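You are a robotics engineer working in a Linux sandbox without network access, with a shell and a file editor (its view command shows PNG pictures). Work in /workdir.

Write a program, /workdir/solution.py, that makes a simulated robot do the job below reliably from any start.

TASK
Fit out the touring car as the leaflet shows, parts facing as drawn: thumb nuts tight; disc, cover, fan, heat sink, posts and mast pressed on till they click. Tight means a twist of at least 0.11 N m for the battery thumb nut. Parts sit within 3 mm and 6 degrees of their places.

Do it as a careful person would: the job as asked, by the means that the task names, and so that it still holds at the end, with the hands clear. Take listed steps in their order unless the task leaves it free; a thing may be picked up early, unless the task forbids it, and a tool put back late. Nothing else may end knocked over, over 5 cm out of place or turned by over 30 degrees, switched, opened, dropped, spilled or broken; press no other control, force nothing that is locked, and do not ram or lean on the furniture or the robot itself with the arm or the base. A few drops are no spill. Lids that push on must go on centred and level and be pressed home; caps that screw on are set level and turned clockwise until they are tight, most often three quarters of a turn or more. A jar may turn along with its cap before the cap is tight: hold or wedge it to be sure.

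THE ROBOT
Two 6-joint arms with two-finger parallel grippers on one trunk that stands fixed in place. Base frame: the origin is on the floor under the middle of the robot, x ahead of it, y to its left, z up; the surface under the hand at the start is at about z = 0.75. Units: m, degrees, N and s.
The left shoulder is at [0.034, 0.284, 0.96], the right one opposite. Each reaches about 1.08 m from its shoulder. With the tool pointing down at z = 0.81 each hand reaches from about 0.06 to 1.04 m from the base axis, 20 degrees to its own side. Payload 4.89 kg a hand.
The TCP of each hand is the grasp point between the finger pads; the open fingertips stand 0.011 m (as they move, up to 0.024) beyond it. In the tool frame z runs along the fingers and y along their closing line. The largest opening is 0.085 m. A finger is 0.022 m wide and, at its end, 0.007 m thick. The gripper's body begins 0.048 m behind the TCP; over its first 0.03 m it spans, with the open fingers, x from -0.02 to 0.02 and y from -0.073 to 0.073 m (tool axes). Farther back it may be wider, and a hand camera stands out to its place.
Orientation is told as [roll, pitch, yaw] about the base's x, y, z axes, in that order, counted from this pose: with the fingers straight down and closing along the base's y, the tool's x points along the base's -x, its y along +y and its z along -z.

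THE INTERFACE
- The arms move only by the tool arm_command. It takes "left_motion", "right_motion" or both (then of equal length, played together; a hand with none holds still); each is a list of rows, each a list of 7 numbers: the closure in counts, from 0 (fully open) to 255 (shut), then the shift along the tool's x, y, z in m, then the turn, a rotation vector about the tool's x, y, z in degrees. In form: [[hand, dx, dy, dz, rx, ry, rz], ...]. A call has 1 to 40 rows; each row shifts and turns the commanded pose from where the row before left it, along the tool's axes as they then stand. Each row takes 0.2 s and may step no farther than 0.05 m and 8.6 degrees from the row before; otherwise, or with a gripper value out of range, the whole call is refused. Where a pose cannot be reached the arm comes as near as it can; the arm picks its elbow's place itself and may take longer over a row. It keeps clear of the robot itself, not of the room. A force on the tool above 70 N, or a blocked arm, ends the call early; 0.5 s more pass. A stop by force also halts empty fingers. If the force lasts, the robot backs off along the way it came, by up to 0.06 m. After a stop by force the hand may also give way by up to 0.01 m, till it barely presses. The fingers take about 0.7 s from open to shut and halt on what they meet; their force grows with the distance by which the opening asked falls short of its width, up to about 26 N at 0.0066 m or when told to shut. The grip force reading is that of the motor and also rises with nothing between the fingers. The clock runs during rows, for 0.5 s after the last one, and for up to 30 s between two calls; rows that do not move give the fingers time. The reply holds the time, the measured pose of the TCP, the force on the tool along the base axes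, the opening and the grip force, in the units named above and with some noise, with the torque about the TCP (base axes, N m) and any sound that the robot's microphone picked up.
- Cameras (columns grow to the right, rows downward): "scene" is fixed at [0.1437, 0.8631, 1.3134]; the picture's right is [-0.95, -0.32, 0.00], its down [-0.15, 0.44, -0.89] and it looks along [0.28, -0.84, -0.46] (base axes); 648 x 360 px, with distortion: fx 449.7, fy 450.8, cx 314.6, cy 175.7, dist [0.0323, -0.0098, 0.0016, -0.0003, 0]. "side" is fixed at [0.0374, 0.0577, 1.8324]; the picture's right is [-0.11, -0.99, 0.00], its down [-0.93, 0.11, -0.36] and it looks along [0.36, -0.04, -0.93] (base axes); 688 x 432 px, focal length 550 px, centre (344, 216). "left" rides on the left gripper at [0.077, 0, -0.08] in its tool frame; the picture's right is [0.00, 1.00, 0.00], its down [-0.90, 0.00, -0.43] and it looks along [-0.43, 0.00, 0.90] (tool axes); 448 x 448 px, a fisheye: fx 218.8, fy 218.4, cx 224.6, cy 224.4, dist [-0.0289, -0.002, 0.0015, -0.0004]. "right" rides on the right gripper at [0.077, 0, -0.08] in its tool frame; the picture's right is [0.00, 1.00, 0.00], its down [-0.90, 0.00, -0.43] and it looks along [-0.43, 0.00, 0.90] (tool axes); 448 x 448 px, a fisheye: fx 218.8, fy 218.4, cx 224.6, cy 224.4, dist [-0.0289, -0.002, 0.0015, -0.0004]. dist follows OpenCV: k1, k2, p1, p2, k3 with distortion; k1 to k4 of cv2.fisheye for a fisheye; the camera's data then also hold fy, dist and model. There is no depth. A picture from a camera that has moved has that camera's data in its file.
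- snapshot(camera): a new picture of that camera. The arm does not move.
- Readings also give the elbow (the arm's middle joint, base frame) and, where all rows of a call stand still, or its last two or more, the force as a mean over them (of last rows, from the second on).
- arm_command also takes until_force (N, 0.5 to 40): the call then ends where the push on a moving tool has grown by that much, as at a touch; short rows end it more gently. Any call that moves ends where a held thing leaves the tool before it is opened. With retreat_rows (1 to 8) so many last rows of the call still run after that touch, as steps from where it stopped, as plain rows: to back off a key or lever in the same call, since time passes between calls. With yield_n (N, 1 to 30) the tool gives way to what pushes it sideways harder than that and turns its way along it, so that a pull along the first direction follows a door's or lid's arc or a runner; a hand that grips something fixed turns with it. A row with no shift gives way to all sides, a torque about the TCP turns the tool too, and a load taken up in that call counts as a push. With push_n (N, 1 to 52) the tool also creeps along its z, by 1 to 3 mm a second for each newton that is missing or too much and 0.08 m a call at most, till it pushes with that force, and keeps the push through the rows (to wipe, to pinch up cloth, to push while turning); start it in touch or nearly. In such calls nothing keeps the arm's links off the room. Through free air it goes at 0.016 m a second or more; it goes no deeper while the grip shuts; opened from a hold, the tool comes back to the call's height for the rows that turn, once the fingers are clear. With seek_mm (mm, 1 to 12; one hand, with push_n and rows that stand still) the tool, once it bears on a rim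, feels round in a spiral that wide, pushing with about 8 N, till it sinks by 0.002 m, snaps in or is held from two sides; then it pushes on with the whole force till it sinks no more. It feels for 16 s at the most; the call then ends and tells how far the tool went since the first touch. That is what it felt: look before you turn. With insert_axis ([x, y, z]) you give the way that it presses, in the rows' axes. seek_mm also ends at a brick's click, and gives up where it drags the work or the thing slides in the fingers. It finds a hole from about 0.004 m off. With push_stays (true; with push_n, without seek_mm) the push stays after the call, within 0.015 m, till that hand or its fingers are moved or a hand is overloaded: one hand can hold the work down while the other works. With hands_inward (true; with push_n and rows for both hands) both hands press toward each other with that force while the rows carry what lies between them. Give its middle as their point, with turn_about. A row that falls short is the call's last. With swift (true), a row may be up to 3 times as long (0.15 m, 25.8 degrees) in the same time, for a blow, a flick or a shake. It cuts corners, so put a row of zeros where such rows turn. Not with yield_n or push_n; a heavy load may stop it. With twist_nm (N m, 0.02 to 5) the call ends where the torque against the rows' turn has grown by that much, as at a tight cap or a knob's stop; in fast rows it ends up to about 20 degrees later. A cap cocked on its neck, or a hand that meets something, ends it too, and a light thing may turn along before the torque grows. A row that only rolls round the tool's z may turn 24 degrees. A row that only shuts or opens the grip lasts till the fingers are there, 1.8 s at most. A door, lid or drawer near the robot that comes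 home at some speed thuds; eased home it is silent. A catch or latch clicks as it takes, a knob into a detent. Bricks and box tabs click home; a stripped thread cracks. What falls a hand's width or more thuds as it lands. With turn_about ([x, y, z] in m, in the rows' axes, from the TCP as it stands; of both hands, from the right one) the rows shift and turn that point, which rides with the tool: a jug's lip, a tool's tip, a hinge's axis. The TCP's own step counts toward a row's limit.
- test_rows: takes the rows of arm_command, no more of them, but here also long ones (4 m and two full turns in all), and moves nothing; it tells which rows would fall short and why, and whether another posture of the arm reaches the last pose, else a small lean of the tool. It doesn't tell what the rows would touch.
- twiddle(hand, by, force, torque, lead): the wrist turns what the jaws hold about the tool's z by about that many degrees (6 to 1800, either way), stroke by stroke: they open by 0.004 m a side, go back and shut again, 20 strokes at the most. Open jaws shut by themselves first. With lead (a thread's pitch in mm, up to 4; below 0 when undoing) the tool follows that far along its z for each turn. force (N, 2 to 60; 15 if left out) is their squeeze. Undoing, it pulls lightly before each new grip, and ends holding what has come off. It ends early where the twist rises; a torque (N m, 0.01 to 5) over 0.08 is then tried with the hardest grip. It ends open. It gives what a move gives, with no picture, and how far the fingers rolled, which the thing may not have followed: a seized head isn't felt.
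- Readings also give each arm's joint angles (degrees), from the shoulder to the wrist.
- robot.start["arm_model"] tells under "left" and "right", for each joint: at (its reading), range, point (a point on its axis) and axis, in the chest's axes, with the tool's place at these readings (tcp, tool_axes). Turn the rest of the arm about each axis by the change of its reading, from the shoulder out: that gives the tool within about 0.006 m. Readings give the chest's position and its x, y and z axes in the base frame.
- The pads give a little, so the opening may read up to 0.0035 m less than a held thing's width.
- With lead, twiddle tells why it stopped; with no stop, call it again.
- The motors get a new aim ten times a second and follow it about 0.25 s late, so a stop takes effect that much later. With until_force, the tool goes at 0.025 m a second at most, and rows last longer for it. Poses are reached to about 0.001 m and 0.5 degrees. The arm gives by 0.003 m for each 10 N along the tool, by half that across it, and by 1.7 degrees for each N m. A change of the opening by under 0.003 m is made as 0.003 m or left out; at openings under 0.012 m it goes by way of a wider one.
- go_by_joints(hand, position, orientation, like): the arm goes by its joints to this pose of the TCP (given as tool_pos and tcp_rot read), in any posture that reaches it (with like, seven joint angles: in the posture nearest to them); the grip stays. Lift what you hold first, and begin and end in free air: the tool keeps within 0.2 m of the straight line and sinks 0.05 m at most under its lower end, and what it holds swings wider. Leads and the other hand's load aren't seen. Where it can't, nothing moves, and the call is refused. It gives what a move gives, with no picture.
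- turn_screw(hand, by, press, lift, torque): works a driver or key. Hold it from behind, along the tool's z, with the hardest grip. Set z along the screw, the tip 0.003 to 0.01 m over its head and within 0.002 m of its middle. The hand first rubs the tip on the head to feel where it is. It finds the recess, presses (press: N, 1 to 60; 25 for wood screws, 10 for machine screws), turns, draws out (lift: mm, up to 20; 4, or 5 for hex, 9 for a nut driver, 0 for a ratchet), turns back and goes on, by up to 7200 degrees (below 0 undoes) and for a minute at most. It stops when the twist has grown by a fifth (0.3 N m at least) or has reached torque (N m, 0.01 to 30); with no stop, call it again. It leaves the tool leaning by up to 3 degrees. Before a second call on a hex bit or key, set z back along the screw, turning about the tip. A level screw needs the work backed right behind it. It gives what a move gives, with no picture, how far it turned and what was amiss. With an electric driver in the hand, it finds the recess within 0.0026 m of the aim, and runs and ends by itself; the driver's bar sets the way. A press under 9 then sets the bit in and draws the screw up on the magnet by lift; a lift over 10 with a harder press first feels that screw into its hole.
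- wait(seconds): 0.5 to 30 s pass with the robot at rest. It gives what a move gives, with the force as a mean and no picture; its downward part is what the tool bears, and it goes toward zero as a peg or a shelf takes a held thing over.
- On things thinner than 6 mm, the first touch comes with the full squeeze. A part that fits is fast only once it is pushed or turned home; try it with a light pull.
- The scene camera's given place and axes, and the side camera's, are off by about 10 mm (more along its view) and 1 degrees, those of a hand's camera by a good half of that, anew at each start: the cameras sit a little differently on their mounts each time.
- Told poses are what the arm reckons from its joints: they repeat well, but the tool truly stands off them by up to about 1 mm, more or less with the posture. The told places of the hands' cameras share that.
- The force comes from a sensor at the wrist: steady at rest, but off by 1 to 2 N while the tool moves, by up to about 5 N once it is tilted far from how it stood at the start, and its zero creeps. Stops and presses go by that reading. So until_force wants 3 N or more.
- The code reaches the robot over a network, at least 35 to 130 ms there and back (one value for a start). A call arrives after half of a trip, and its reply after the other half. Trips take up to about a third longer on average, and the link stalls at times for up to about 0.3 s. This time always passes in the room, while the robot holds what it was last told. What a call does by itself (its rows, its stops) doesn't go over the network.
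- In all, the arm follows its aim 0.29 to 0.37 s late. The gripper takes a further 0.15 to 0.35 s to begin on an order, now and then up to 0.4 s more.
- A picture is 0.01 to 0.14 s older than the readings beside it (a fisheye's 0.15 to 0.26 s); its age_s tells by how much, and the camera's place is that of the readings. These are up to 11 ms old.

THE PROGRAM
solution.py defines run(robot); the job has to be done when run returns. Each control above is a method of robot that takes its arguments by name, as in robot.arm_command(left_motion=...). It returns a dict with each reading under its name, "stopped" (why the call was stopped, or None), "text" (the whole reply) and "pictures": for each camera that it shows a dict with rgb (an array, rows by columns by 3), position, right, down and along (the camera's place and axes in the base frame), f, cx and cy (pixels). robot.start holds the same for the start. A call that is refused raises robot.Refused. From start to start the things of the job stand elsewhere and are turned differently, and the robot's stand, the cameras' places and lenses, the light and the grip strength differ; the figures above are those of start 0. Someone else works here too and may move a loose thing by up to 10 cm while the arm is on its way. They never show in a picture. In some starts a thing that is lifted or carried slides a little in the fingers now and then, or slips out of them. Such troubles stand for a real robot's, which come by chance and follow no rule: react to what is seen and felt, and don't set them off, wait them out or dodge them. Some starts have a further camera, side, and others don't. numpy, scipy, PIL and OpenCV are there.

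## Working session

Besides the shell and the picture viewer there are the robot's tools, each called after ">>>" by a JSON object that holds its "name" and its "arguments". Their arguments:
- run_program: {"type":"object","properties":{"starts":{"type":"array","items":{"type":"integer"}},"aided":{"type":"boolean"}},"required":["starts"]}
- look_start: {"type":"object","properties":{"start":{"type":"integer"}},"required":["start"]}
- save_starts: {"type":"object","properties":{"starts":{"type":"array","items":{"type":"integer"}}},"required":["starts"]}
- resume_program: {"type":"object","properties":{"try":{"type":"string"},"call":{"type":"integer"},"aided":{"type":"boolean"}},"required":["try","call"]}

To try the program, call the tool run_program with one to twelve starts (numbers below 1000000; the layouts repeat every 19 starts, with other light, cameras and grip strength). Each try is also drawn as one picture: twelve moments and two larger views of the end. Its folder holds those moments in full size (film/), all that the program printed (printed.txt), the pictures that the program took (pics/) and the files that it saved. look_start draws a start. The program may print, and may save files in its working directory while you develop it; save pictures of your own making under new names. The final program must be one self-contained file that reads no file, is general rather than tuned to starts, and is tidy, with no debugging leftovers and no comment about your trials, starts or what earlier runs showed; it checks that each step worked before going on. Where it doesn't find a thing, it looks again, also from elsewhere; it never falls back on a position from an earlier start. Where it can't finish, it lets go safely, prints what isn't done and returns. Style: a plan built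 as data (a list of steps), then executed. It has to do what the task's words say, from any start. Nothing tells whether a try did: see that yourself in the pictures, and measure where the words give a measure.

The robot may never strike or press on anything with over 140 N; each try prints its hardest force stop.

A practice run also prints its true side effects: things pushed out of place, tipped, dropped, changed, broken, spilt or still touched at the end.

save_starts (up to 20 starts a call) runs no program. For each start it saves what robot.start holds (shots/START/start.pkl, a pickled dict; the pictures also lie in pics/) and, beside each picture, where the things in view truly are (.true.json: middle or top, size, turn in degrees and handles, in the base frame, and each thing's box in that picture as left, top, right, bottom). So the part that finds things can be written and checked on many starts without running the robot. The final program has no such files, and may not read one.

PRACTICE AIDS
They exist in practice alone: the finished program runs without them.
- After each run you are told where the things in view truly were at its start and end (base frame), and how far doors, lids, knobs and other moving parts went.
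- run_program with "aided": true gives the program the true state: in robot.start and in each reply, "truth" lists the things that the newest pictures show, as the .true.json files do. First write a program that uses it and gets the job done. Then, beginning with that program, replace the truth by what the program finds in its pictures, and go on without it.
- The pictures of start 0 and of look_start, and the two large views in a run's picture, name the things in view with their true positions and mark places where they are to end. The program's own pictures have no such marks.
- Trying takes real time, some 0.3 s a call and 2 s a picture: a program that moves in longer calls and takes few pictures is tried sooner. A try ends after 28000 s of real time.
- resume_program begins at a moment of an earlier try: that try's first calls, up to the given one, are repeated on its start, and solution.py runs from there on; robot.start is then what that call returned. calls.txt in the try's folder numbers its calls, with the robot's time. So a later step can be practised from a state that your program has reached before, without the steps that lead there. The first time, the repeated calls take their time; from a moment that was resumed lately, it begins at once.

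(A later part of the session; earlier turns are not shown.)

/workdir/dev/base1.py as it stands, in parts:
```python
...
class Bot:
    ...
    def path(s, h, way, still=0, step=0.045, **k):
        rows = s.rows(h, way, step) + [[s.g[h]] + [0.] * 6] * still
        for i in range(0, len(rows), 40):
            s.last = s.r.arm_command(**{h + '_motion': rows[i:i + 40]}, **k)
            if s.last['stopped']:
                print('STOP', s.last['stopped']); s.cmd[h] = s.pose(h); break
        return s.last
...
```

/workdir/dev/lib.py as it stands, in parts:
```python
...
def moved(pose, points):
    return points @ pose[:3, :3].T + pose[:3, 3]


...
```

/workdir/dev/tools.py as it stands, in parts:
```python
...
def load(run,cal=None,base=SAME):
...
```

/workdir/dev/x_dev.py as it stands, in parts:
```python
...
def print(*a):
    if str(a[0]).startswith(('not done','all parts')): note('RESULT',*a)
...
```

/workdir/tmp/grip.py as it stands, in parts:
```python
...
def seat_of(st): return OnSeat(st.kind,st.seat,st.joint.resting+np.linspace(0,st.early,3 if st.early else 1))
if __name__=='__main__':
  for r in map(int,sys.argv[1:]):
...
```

```bash
cd /workdir && grep -h -B6 "it fell short" runs/016_start{25,28,34}/log.txt | grep -v "^--" | cut -c1-150 | tail -44; echo; grep -h -A1 "push_n=\(28\|34\)" runs/016_start*/log.txt | grep -A0 "until_force=1" | awk '{print $6,$7,$8,$9,$10,$11}' | head -20
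```

```text
281 391   grip right seats=True c2.5 13/15 w26+10/10 to [-73.   32.   64.3] [  0.   0. 180.]
287 402   took: left 0.7 width 26.0/26.0 [-0.9 -0.8  0.7]
295 416       > until_force=4 z=90.5 F=[-1.  0.  1.] w=26.0 TOUCH 
295 416   at [-0.2 -0.4  1.5]
296 418       > push_n=28 z=86.7 F=[-6. -2. 27.] w=26.0  snap
297 419       > until_force=1 z=86.8 F=[0. 1. 1.] w=26.0 TOUCH 
299 423   TROUBLE the right arm did not arrive: it fell short 
349 486   grip left seats=True c0.8 0/0 w29+10/7 to [21.  36.  42.7] [0. 0. 0.]
355 497   took: left 0.7 width 28.8/29.0 [-0.1  0.5  0.8]
363 511       > until_force=4 z=63.2 F=[-0. -0.  1.] w=28.8 TOUCH 
363 511   at [0.2 0.6 1.5]
364 512       > push_n=28 z=61.2 F=[-7.  3. 27.] w=28.8  snap
365 513       > until_force=1 z=61.3 F=[-1. -0.  1.] w=28.8 TOUCH 
367 518   TROUBLE the left arm did not arrive: it fell short 
383 534   grip left seats=True c1.8 1/0 w20+10/10 to [81.8 36.  69.7] [  0.   0. -75.]
389 549   took: left 1.1 width 19.6/20.0 [0.  0.2 0.1]
397 562       > until_force=4 z=92.6 F=[-0.  1.  0.] w=19.6 TOUCH 
397 562   at [-0.3 -0.3  1.1]
398 564       > push_n=28 z=86.0 F=[-6.  3. 28.] w=19.6  snap
399 565       > until_force=1 z=86.0 F=[0. 1. 2.] w=19.6 TOUCH 
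401 569   TROUBLE the left arm did not arrive: it fell short 
945 1707       > until_force=4 z=103.0 F=[-0.  2. -3.] w=12.9 TOUCH 
945 1707   at [0.1 0.  7.6]
946 1725       > push_n=25 seek_mm=3 z=96.5 F=[ 3. -6. 21.] w=12.9  
947 1726       > until_force=1 z=96.6 F=[ 2.  1. -1.] w=12.9 TOUCH 
947 1726   at [-2.  -0.4  1.8]
948 1727       > until_force=4 z=97.2 F=[-0.  2. -3.] w=12.9 TOUCH 
950 1729   TROUBLE the left arm did not arrive: it fell short 
952 1732   TROUBLE the left arm did not arrive: it fell short 
377 546   grip left seats=True c2.4 0/0 w25+10/10 to [-25.   36.   52.8] [  0.   0. -90.]
384 558   took: left 0.8 width 24.8/25.0 [ 0.2 -1.2 -0.8]
392 571       > until_force=4 z=78.2 F=[ 1. -2.  0.] w=24.8 TOUCH 
392 571   at [-0.7  0.2  1. ]
393 573       > push_n=28 z=76.7 F=[-4.  4. 28.] w=24.8  snap
394 574       > until_force=1 z=76.9 F=[ 0. -1.  3.] w=24.8 TOUCH 
396 578   TROUBLE the left arm did not arrive: it fell short 
348 497   grip left seats=True c1.0 0/0 w25+10/10 to [-25.   36.   52.8] [  0.   0. -90.]
354 507   took: left 0.3 width 25.3/25.0 [0.1 0.4 1.2]
362 521       > until_force=4 z=77.4 F=[0. 0. 2.] w=25.0 TOUCH 
362 521   at [-0.  -0.1  1.2]
363 523       > push_n=28 z=75.8 F=[-6.  4. 28.] w=25.0  snap
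364 524       > until_force=1 z=76.0 F=[-1.  1.  4.] w=25.0 TOUCH 
366 528   TROUBLE the left arm did not arrive: it fell short 

F=[1. 1. 1.] w=37.2 TOUCH 
     
F=[-0. 1. 4.] w=0.0 TOUCH 
     
F=[ 0. -1. 2.] w=37.2 TOUCH
     
F=[-2. 0. 3.] w=24.7 TOUCH 
     
F=[-1. 0. 3.] w=0.0 TOUCH 
     
F=[-0. 0. 1.] w=28.9 TOUCH 
     
F=[-0. 0. 1.] w=20.1 TOUCH 
     
F=[-5. 2. 3.] w=6.8 TOUCH 
     
F=[-2. 1. 2.] w=6.8 TOUCH 
     
F=[0. 1. 1.] w=26.0 TOUCH 
     
```

```bash
cd /workdir && python3 dev/lg.py 016_30 motor | cut -c1-600; python3 dev/lg.py 016_30 foam | cut -c1-330 | head -14;  python3 dev/lg.py 016_36 cover foam | cut -c1-700 | head -12
```

```text
#103 t122 motor 
 112 seen 0.69 o2.0 [-438 -97.2 2.5] [0 -45 145] | misfit 387.2 -44.5 145.1 | grip right SEAT c1.2 1/0 w60+10/10 | took 1.2 w59.9/60.0 | > z=140.2 F=[0 -1 -1] w=11.5 the held thing left the tool thud | TROUBLE the right: stopped in row 16 (right hand): the held thing left the tool; the commanded pose is now the measured one | TF=[0 0 2] 
 142 seen 0.00 o-1.8 [-228.1 -17.3 18.2] [177 7 -3] | TROUBLE the right camera cannot get a view of it | GAVE UP

#498 t730 foam bumper 
 508 seen 0.73 o1.2 [165.6 162.3 9] [0 0 178] | misfit 164.4 -29.0 178.2 | grip left SPOT c0.1 0/0 w36+10/10 to [260 -26 9.4] [0 0 180] | took 0.6 w24.1/36.0 | down: left 0.8 
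 538 seen 0.72 o1.0 [260.1 -26.3 8.5] [0 0 -179] | misfit 73.4 -29.5 179.5 | grip left SPOT c0.1 0/0 w36+10/10 to [260 -26 9.4] [0 0 180] | took 0.4 w24.1/36.0 | down: left 0.5 
 568 seen 0.73 o1.0 [260 -26.5 8.4] [0 0 -180] | misfit 73.4 -29.6 179.8 | grip left SPOT c0.1 0/0 w36+10/10 to [260 -26 9.4] [0 0 180] | took 0.8 w24.4/36.0 | down: left 0.6 
 598 seen 0.72 o1.0 [259.5 -25.5 8.6] [0 0 180] | misfit 72.6 -29.4 179.8 | grip left SPOT c0.1 0/0 w36+10/10 to [260 -26 9.4] [0 0 180] | took 0.4 w24.1/36.0 | down: left 0.4 
 628 seen 0.72 o1.0 [259.9 -26 8.6] [0 0 -179] | misfit 73.1 -29.4 179.4 | grip left SPOT c0.1 0/0 w36+10/10 to [260 -26 9.4] [0 0 180] | took 0.9 w24.1/36.0 | down: left 0.7 
 658 seen 0.74 o1.0 [259.8 -25.8 8.5] [0 0 -180] | misfit 72.9 -29.5 179.7 | grip left SPOT c0.1 0/0 w36+10/10 to [260 -26 9.4] [0 0 180] | took 0.4 w24.4/36.0 | down: left 0.8 
 688 seen 0.70 o1.0 [260.3 -25.6 8.7] [0 0 180] | misfit 73.4 -29.3 179.7 | grip left SPOT c0.1 0/0 w36+10/10 to [260 -26 9.4] [0 0 180] | took 0.6 w24.8/36.0 | down: left 0.7 
 718 seen 0.74 o1.0 [260.1 -26.7 8.5] [0 0 179] | misfit 73.6 -29.5 178.9 | grip left SPOT c0.1 0/0 w36+10/10 to [260 -26 9.4] [0 0 180] | took 0.6 w24.1/36.0 | TF=[-1 -1 1] | down: left 1.0 
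 748 seen 0.71 o1.0 [259.3 -25.4 8.6] [0 0 -180] | misfit 72.3 -29.4 179.7 | grip left SPOT c0.1 0/0 w36+10/10 to [260 -26 9.4] [0 0 180] | took 0.9 w24.1/36.0 | down: left 0.7 
 778 seen 0.70 o1.0 [259.6 -25.5 8.3] [0 0 -180] | misfit 72.6 -29.7 179.6 | grip left SPOT c0.1 0/0 w36+10/10 to [260 -26 9.4] [0 0 180] | took 0.5 w24.4/36.0 | down: left 0.8 
 808 seen 0.74 o1.0 [259.8 -25.8 8.5] [0 0 -180] | misfit 72.9 -29.5 179.7 | grip left SPOT c0.1 0/0 w36+10/10 to [260 -26 9.4] [0 0 180] | took 0.2 w24.1/36.0 | down: left 1.5 
 838 seen 0.71 o1.0 [260.8 -26.2 8.3] [0 0 -180] | misfit 74.0 -29.7 179.7 | grip left SPOT c0.1 0/0 w36+10/10 to [260 -26 9.4] [0 0 180] | took 0.5 w24.1/36.0 | down: left 0.2 

#423 t640 cover 
 433 seen 0.70 o2.6 [179.7 -73.2 6.4] [-1 -1 91] | misfit 192.6 -36.3 88.8 | grip left SPOT c5.8 14/15 w37+16/10 to [260 -66 6.8] [0 0 90] | took 0.8 w40.1/37.0 | TROUBLE the fingers did not close on it 
 457 seen 0.75 o2.9 [178.9 -70.6 6.7] [0 0 87] | misfit 190.5 -36.0 87.5 | grip left SPOT c5.4 15/15 w37+16/10 to [260 -66 6.8] [0 0 90] | took 1.0 w37.6/37.0 | TF=[-1 0 -1] | down: left 9.9 
 487 seen 0.72 o2.9 [259 -67.9 6.9] [-1 -1 93] | misfit 259.7 -35.8 86.5 | grip left SEAT c0.3 1/0 w29+10/10 | took 1.0 w29.3/29.0 | TF=[-1 -1 2] | at [0.4 -0.2 11.4] | > push=25 seek=3 z=63.5 F=[-1 0 3] w=29.3 SANK snap | at [0.4 1.6 1.9] 
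#542 t862 foam bumper 
 552 seen 0.73 o1.3 [176.9 158.8 9.3] [0 0 -92] | misfit 159.5 -28.7 92.1 | grip left SEAT c2.3 0/0 w36+10/10 | took 1.3 w24.9/36.0 | TF=[0 0 1] | at [-0.1 -0.1 35.7] | > push=10 seek=3 z=95.1 F=[-2 3 9] w=24.9 | TF=[0 0 1] | at [-0.2 -1.1 34.2] | TF=[-1 -1 2] | at [-0.3 0 34.4] | > push=10 seek=6 z=95.2 F=[2 -5 7] w=24.9 | TF=[0 0 0] | at [-5 5.1 34.5] | down: left 1.2 | TROUBLE it did not go in 
 597 seen 0.65 o1.1 [175.9 158.8 9.3] [0 1 -93] | misfit 159.6 -28.7 92.7 | grip left SEAT c5.4 1/0 w36+10/10 | took 0.4 w24.3/36.0 | TF=[-2 0 1] | at [-0.3 0.2 34.5] | > push=10 seek=3 z=96.2 F=[-3 3 7] w=24.9 | TF=[-1 0 1] | at [-2.4 -2 34.3] | TF=[0 -1 1] | at [-0.1 -0.3 34.3] | > push=10 seek=6 z=84.8 F=[-1 -1 1] w=24.3 SANK | at [-5.1 -2.6 22.7] | down: left 0.7 | TROUBLE it did not go in 
 641 seen 0.68 o1.1 [176 158.2 9.5] [0 0 -93] | misfit 158.9 -28.5 93.0 | grip left SPOT c0.1 0/0 w36+10/10 to [260 34 9.4] [0 0 -90] | took 0.4 w24.3/36.0 | TF=[-1 -1 0] | down: left 32.0 
 671 seen 0.68 o1.1 [261.3 34.1 29.2] [-18 2 -91] | misfit 77.6 -8.8 92.1 | grip left SEAT c4.9 33/15 w36+10/7 | took 0.4 w24.3/36.0 | TF=[0 0 1] | at [0.4 -0.5 34.4] | > push=10 seek=3 z=85.4 F=[0 -1 1] w=24.3 SANK | at [-2.3 -0.8 21.1] | TF=[-1 -1 0] | at [0 0.1 34] | > push=10 seek=6 z=85.6 F=[0 -1 1] w=24.3 SANK | at [-3.4 -2.2 21.3] | TF=[-1 -1 -1] | down: left 10.3 | TROUBLE it did not go in 
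 714 seen 0.65 o1.3 [261.1 35.2 28.9] [-18 1 -92] | misfit 77.9 -9.1 93.7 | grip left SEAT c8.0 33/15 w36+10/7 | took 0.5 w24.3/36.0 | TF=[0 -1 0] | at [-0.3 -0.2 34.4] | > push=10 seek=3 z=85.5 F=[0 -1 1] w=24.3 SANK | at [-1.2 1.7 21.6] | TF=[-1 -1 1] | at [0 -0.1 34.3] | > push=10 seek=6 z=85.3 F=[0 -2 2] w=24.3 SANK | at [-0.6 0.9 21.4] | down: left 0.8 | TROUBLE it did not go in 
 757 seen 0.65 o1.2 [261.3 36 28.9] [-18 1 -94] | misfit 78.4 -9.1 95.0 | grip left SPOT c0.4 18/0 w36+10/10 to [260 34 9.4] [0 0 -90] | took 0.8 w24.9/36.0 | TF=[-1 0 0] | down: left 41.6 
```

```bash
cd /workdir && cat > tmp/tr.py <<'E'
"""tr.py run call0 call1 name.. : truth (car frame) of named things at kept moments"""
from tools import *
def truth_at(f):
    D=pickle.load(open(f,'rb')); base=D['arms'][D['views'][0]['side'] if D['views'] else 'left'][0]; out=[]
    for t in D['truth'] or []:
        if 'centre' in t: out.append((t['name'],moved(base,1000*np.array(t['centre'])),t.get('yaw'),t.get('tilt')))
    return out,D
if __name__=='__main__':
    run,a,b=sys.argv[1:4]; last={}
    for f in sorted(glob.glob(f'runs/{run.replace("_","_start")}/keep/[0-9]*.pkl')):
        n=int(os.path.basename(f)[:4])
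        if int(a)<=n<=int(b):
            T,D=truth_at(f)
            print(os.path.basename(f)[:-4],' | '.join(f'{nm.split()[-1]} {p.round(1)} {y} {t}' for nm,p,y,t in T if any(k in nm for k in sys.argv[4:])))
E
./py tmp/tr.py 016_36 420 500 "car servo" cover; python3 - <<'E'
import pickle,glob
D=pickle.load(open(sorted(glob.glob('/workdir/runs/016_start36/keep/043*'))[0],'rb')); print(D['truth'][0]); print([t['name'] for t in D['truth']])
E
sed -n '/^433 /,/^487 /p' runs/016_start36/log.txt | cut -c1-160
```

```text
0433_close servo [72.1 35.5 48.9] -90.0 0 | cover [180.  -73.6   5.9] 1.0 0
0457_close servo [72.1 35.5 48.9] -90.0 0 | cover [179.  -70.6   5.9] -2.0 0
0469_handA servo [72.1 35.5 48.9] -90.0 0 | cover [173.  -65.6   6.9] -18.0 1
0474_handB servo [72.1 37.5 52.9] -89.0 1 | cover [254.9 -66.7  46. ] 4.0 24
0487_close servo [72.1 37.5 52.9] -89.0 1 | cover [259.  -68.7   6. ] 4.0 0
0499_handA servo [72.1 37.5 52.9] -89.0 1 | cover [260.  -68.7   7. ] 3.0 1
{'name': 'car servo', 'centre': [0.657, 0.147, 0.815], 'size': [0.04, 0.02, 0.041], 'yaw': -90.0, 'tilt': 0, 'foot_top_z': [0.795, 0.836]}
['car servo', 'car receiver', 'car speed controller', 'car motor', 'race battery', 'battery strap', 'foam bumper', 'bumper plate', 'lap transponder', 'servo disc', 'receiver cover', 'cooling fan', 'motor heat sink', 'battery thumb nut', 'battery thumb nut', 'body shell post']
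433 656   seen 0.70 odds 2.6 [179.7 -73.2   6.4] [-1. -1. 91.]
433 656   misfit 192.6 -36.3 88.8 
438 656   grip left seats=False c5.8 14/15 w37+16/10 to [260.  -66.    6.8] [-0.  0. 90.]
444 686   took: left 0.8 width 40.1/37.0 [-0.9 -0.9  2.3]
446 690   TROUBLE the fingers did not close on it 
457 709   seen 0.75 odds 2.9 [178.9 -70.6   6.7] [-0. -0. 87.]
457 709   misfit 190.5 -36.0 87.5 
462 709   grip left seats=False c5.4 15/15 w37+16/10 to [260.  -66.    6.8] [-0.  0. 90.]
468 743   took: left 1.0 width 37.6/37.0 [-0.6 -0.8  0.8]
475 753       > until_force=3 z=37.3 F=[-1. -0. -1.] w=37.6 TOUCH 
475 753   down: left 9.9
487 769   seen 0.72 odds 2.9 [259.  -67.9   6.9] [-1. -1. 93.]
```

```bash
cd /workdir && python3 dev/lg.py 016_31 motor heat thumb | cut -c1-520; python3 dev/lg.py 016_23 thumb | cut -c1-420
```

```text
#100 t115 motor 
 109 seen 0.66 o2.2 [-216.7 -174.2 2.6] [0 4 74] | misfit 251.3 -44.4 168.8 | grip right SPOT c19.6 1/45 w60+10/10 to [-260 54 18.4] [-180 -60 -90] | took 0.6 w59.9/60.0 | TF=[-4 1 2] | down: left 0.5 
 139 seen 0.62 o2.2 [-260.9 56.5 18.8] [179 -52 -89] | misfit 189.5 -28.2 126.4 | grip right SPOT c3.6 56/45 w60+10/10 to [-260 54 18.2] [0 0 90] | took 0.5 w59.9/60.0 | down: left 0.7 
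 169 seen 0.59 o2.2 [-260.4 54.7 18.5] [1 -2 90] | misfit 188.7 -28.5 89.8 | grip right SEAT c1.1 1/0 w60+10/10 | took 0.6 w59.9/60.0 | TF=[-1 0 -2] | at [0.8 0.1 1.5] | near 0.58 1709 free 0.59 1728 
 200 seen 0.58 o1.9 [-72 32.3 47.4] [0 1 0] | misfit 1.1 0.4 1.5 
#395 t586 heat sink 
 406 seen 0.72 o1.7 [-310 -102.7 8.7] [0 0 147] | misfit 272.6 -55.6 32.7 | grip right SEAT c0.7 0/0 w37+10/7 | took 0.2 w37.3/37.0 | TF=[0 1 1] | at [0.7 -0.6 0.7] | > push=28 z=80.0 F=[-6 1 27] w=37.3 | TF=[-2 0 3] | TROUBLE the right: it fell short | near 0.57 1481 free 0.68 1890 
 440 seen 0.68 o2.7 [-71.8 30.5 64.5] [0 -1 0] | misfit 1.9 0.2 0.7 | TF=[0 1 0] | > push=34 z=95.7 F=[-8 0 35] w=0.0 | TF=[-2 0 3] | pressed [0.9 -0.5 3.8] | TROUBLE the right: it fell short | near 0.36 1093 free 0.67 1727 
 459 seen 0.67 o2.6 [-71.6 30.2 64.3] [0 0 0] | misfit 2.3 0.0 0.5 | TF=[0 1 1] | > push=34 z=95.6 F=[-9 0 35] w=0.0 | TF=[-1 1 3] | pressed [0.3 0.5 3.5] | near 0.43 762 free 0.69 1199 
 478 seen 0.69 o1.5 [-71.5 30.2 64.3] [0 1 180] | misfit 2.4 0.0 0.8 | grip right SEAT c1.2 1/0 w26+10/10 | took 0.8 w25.9/26.0 | TF=[0 1 1] | TROUBLE it did not come free | near 0.64 649 free 0.75 1216 
 505 seen 0.75 o1.6 [-75.1 30.3 65.8] [1 1 0] | misfit 2.7 1.5 1.7 fast | TF=[1 0 1] | > push=34 z=95.5 F=[-5 4 33] w=0.0 | TF=[0 0 4] | pressed [0.1 -0.1 2.1] | TROUBLE the left: it fell short | near 0.47 1168 free 0.74 1651 
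 524 seen 0.74 o2.2 [-75.1 30.1 64] [0 -1 0] | misfit 2.8 -0.3 0.6 fast | TF=[1 0 0] | > push=34 z=95.4 F=[-6 6 35] w=0.0 | TF=[0 1 3] | pressed [0 -0.1 3.9] | TROUBLE the left: it fell short | near 0.53 1115 free 0.71 1533 
 544 seen 0.71 o2.7 [-75 30.3 64.2] [0 -1 0] | misfit 2.6 -0.1 0.6 fast | TF=[1 -1 1] | > push=34 z=95.3 F=[-5 4 34] w=0.0 | TF=[0 0 4] | pressed [0.1 -0.3 3.5] | TROUBLE the left: it fell short | near 0.48 1102 free 0.54 1355 
 563 seen 0.54 o2.2 [-73.4 30.2 63.8] [0 -2 0] | misfit 1.8 -0.5 1.5 fast 
#1153 t1761 thumb nut 
 1162 seen 0.68 o2.3 [-156.8 54.6 5.2] [2 -2 5] | misfit 233.8 -57.5 2.6 | grip right SEAT c5.4 47/45 w16+7/10 | took 0.4 w15.1/16.0 | TF=[2 -2 2] | at [-0.2 0 10.4] | > push=8 seek=3 z=89.0 F=[4 -2 2] w=14.9 SANK | at [3.5 0.4 4.4] | near 0.19 36 free 0.70 486 
 1194 seen 0.70 o2.2 [63.5 -32.4 68.3] [0 -2 38] | misfit 3.6 5.6 2.3 | twiddled [3.1 0.2 -3.4] None | twiddled [3.5 0.1 -5.3] None | > by=1080 torque=0.16 lead=0.8 z=83.7 F=[1 0 -1] w=22.7 TIGHT | twiddled [3.6 0.6 -5.9] TIGHT | near 0.17 -57 free 0.59 295 
 1214 seen 0.59 o1.4 [63.3 -32.7 63.1] [-2 -1 20] | misfit 3.3 0.4 2.0 fast | grip right SEAT c0.8 2/0 w16+10/10 | took 0.6 w15.9/16.0 | TF=[0 0 -1] | TROUBLE it did not come free | near 0.30 163 free 0.66 396 
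 1241 seen 0.66 o2.3 [59.7 -32.8 63.1] [2 0 -28] | misfit 0.4 0.4 2.2 fast 
#1241 t2049 thumb nut 
 1253 seen 0.59 o2.6 [-200.6 -97.6 7.7] [89 70 61] | misfit 154.8 -55.0 89.7 | grip right SEAT c4.1 60/30 w16+7/10 | took 1.0 w14.9/16.0 | TF=[-1 -1 1] | at [-0.7 0.1 10.7] | > push=8 seek=3 z=78.0 F=[0 -1 2] w=14.9 SANK | at [3 0.1 0.1] | near 0.22 0 free 0.64 330 
 1286 seen 0.64 o1.4 [-57.2 -33 63.5] [1 -1 -14] | misfit 2.8 0.8 1.6 | twiddled [3.3 -0.8 -0.2] None | twiddled [4.4 -0.6 -0.2] None | twiddled [3.4 -0.6 0.1] None | twiddled [3.3 -0.7 1.5] None | near 0.59 256 free 0.60 259 
 1308 seen 0.59 o1.3 [-56.7 -33.2 63.6] [0 -3 -13] | misfit 3.3 0.9 3.0 | grip right SEAT c0.9 3/0 w16+10/10 | took 0.3 w14.9/16.0 | TF=[0 0 -1] | at [0 0.2 11.4] | > push=8 seek=3 z=83.8 F=[1 0 0] w=14.9 SANK | at [2.9 -0.1 0.5] | near 0.30 110 free 0.61 358 
 1341 seen 0.61 o1.8 [-56.8 -32.8 63.4] [0 -1 44] | misfit 3.2 0.7 1.0 | twiddled [4.7 0.1 -0.5] None | twiddled [3.5 0.9 0.1] None | twiddled [4.2 -0.8 0.1] None | twiddled [4.9 -1.1 0.9] None | near 0.57 236 free 0.58 241 
 1362 seen 0.57 o1.2 [-56 -33.3 63.5] [-2 -2 44] | misfit 4.0 0.8 2.4 | grip right SEAT c0.9 2/0 w16+10/10 | took 0.5 w15.9/16.0 | TF=[1 -1 -1] | at [0 -0.6 11.6] | > push=8 seek=3 z=84.3 F=[0 0 -1] w=15.9 SANK | at [3.1 -0.7 0.6] | near 0.24 84 free 0.64 350 
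 1395 seen 0.64 o1.7 [-56.6 -33.6 63.8] [0 0 16] | misfit 3.5 1.1 0.1 | twiddled [4.2 -1 -0.8] None | twiddled [3.2 0.1 -0.3] None | twiddled [4 -0.7 0.7] None | twiddled [3.3 -0.9 2.4] None | near 0.60 291 free 0.61 298 
 1416 seen 0.60 o1.6 [-56.3 -33.9 63.3] [1 0 16] | misfit 3.8 0.6 0.7 | grip right SEAT c0.9 1/0 w16+10/10 | took 0.4 w15.7/16.0 | TF=[2 -1 -1] | at [0.3 0.2 10.8] | > push=8 seek=3 z=83.5 F=[2 -1 0] w=14.9 SANK

#929 t1436 thumb nut 
 938 seen 0.74 o2.5 [-148.4 106.1 5.4] [0 0 50] | misfit 250.5 -57.3 0.2 | grip right SEAT c3.1 15/15 w16+7/10 | took 0.4 w16.0/16.0 | TF=[2 1 0] | at [0.3 0.1 10.5] | > push=8 seek=3 z=89.8 F=[2 2 2] w=16.0 SANK | at [-2.9 -0.5 4.7] | near 0.29 99 free 0.73 340 
 970 seen 0.73 o1.3 [56.9 -33.1 67.9] [1 0 -41] | misfit 3.1 5.2 0.9 | twiddled [-2.5 -0.1 -3.2] None | twiddled [-2.5 -0.1 -4.7] None | > by=1080 torque=0.16 lead=0.8 z=84.4 F=[-1 2 -1] w=23.2 TIGHT | twiddled [-2.3 0.2 -4.7] TIGHT | near 0.50 204 free 0.70 329 
 990 seen 0.70 o1.4 [57.1 -33 62.6] [2 2 11] | misfit 2.9 -0.1 2.3 fast | grip right SEAT c1.0 2/0 w16+10/10 | took 1.1 w16.0/16.0 | TF=[-1 1 0] | TROUBLE it did not come free | near 0.25 29 free 0.62 273 
 1017 seen 0.62 o1.4 [60.7 -33.1 63.4] [1 -2 10] | misfit 0.7 0.7 1.9 fast 
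#1017 t1732 thumb nut 
 1029 seen 0.75 o2.0 [-328.7 -16.3 5.9] [0 0 11] | misfit 269.3 -56.8 0.4 | grip right SEAT c0.7 0/0 w16+10/10 | took 0.7 w16.0/16.0 | TF=[0 2 1] | at [0.2 0.4 10.7] | > push=8 seek=3 z=86.9 F=[0 0 2] w=16.0 SANK | at [-2.9 0.4 4.5] | near 0.28 106 free 0.71 367 
 1061 seen 0.71 o1.5 [-63 -32.7 67.9] [-1 0 35] | misfit 3.0 5.2 1.3 | twiddled [-3.1 0.4 -1.8] None | twiddled [-2.8 0.6 -3.1] None | > by=1080 torque=0.16 lead=0.8 z=86.1 F=[0 2 0] w=23.2 TIGHT | twiddled [-2.7 0.5 -3.1] TIGHT | near 0.26 45 free 0.66 321 
 1081 seen 0.66 o1.5 [-63.3 -32.6 63.1] [-1 1 15] | misfit 3.3 0.4 1.3 fast | grip right SEAT c0.9 1/0 w16+10/10 | took 0.7 w16.0/16.0 | TF=[-1 0 0] | TROUBLE it did not come free | near 0.32 120 free 0.59 283 
 1109 seen 0.59 o1.8 [-59.5 -32.8 62.9] [2 -1 -3] | misfit 0.6 0.2 1.9 fast
```

```bash
cd /workdir && ls && wc -l src/*.py
```

```text
all2
build.py
dev
pics
py
runs
shots
solution.py
src
src_v1
src_v2
src_v3
start0
tmp
   216 src/10_geometry.py
   283 src/20_models.py
   186 src/30_vision.py
   137 src/35_colour.py
   173 src/40_arm.py
   272 src/45_search.py
   243 src/50_planning.py
   305 src/52_grips.py
    74 src/55_calibration.py
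   154 src/60_cell.py
   334 src/70_skills.py
  2377 total
```

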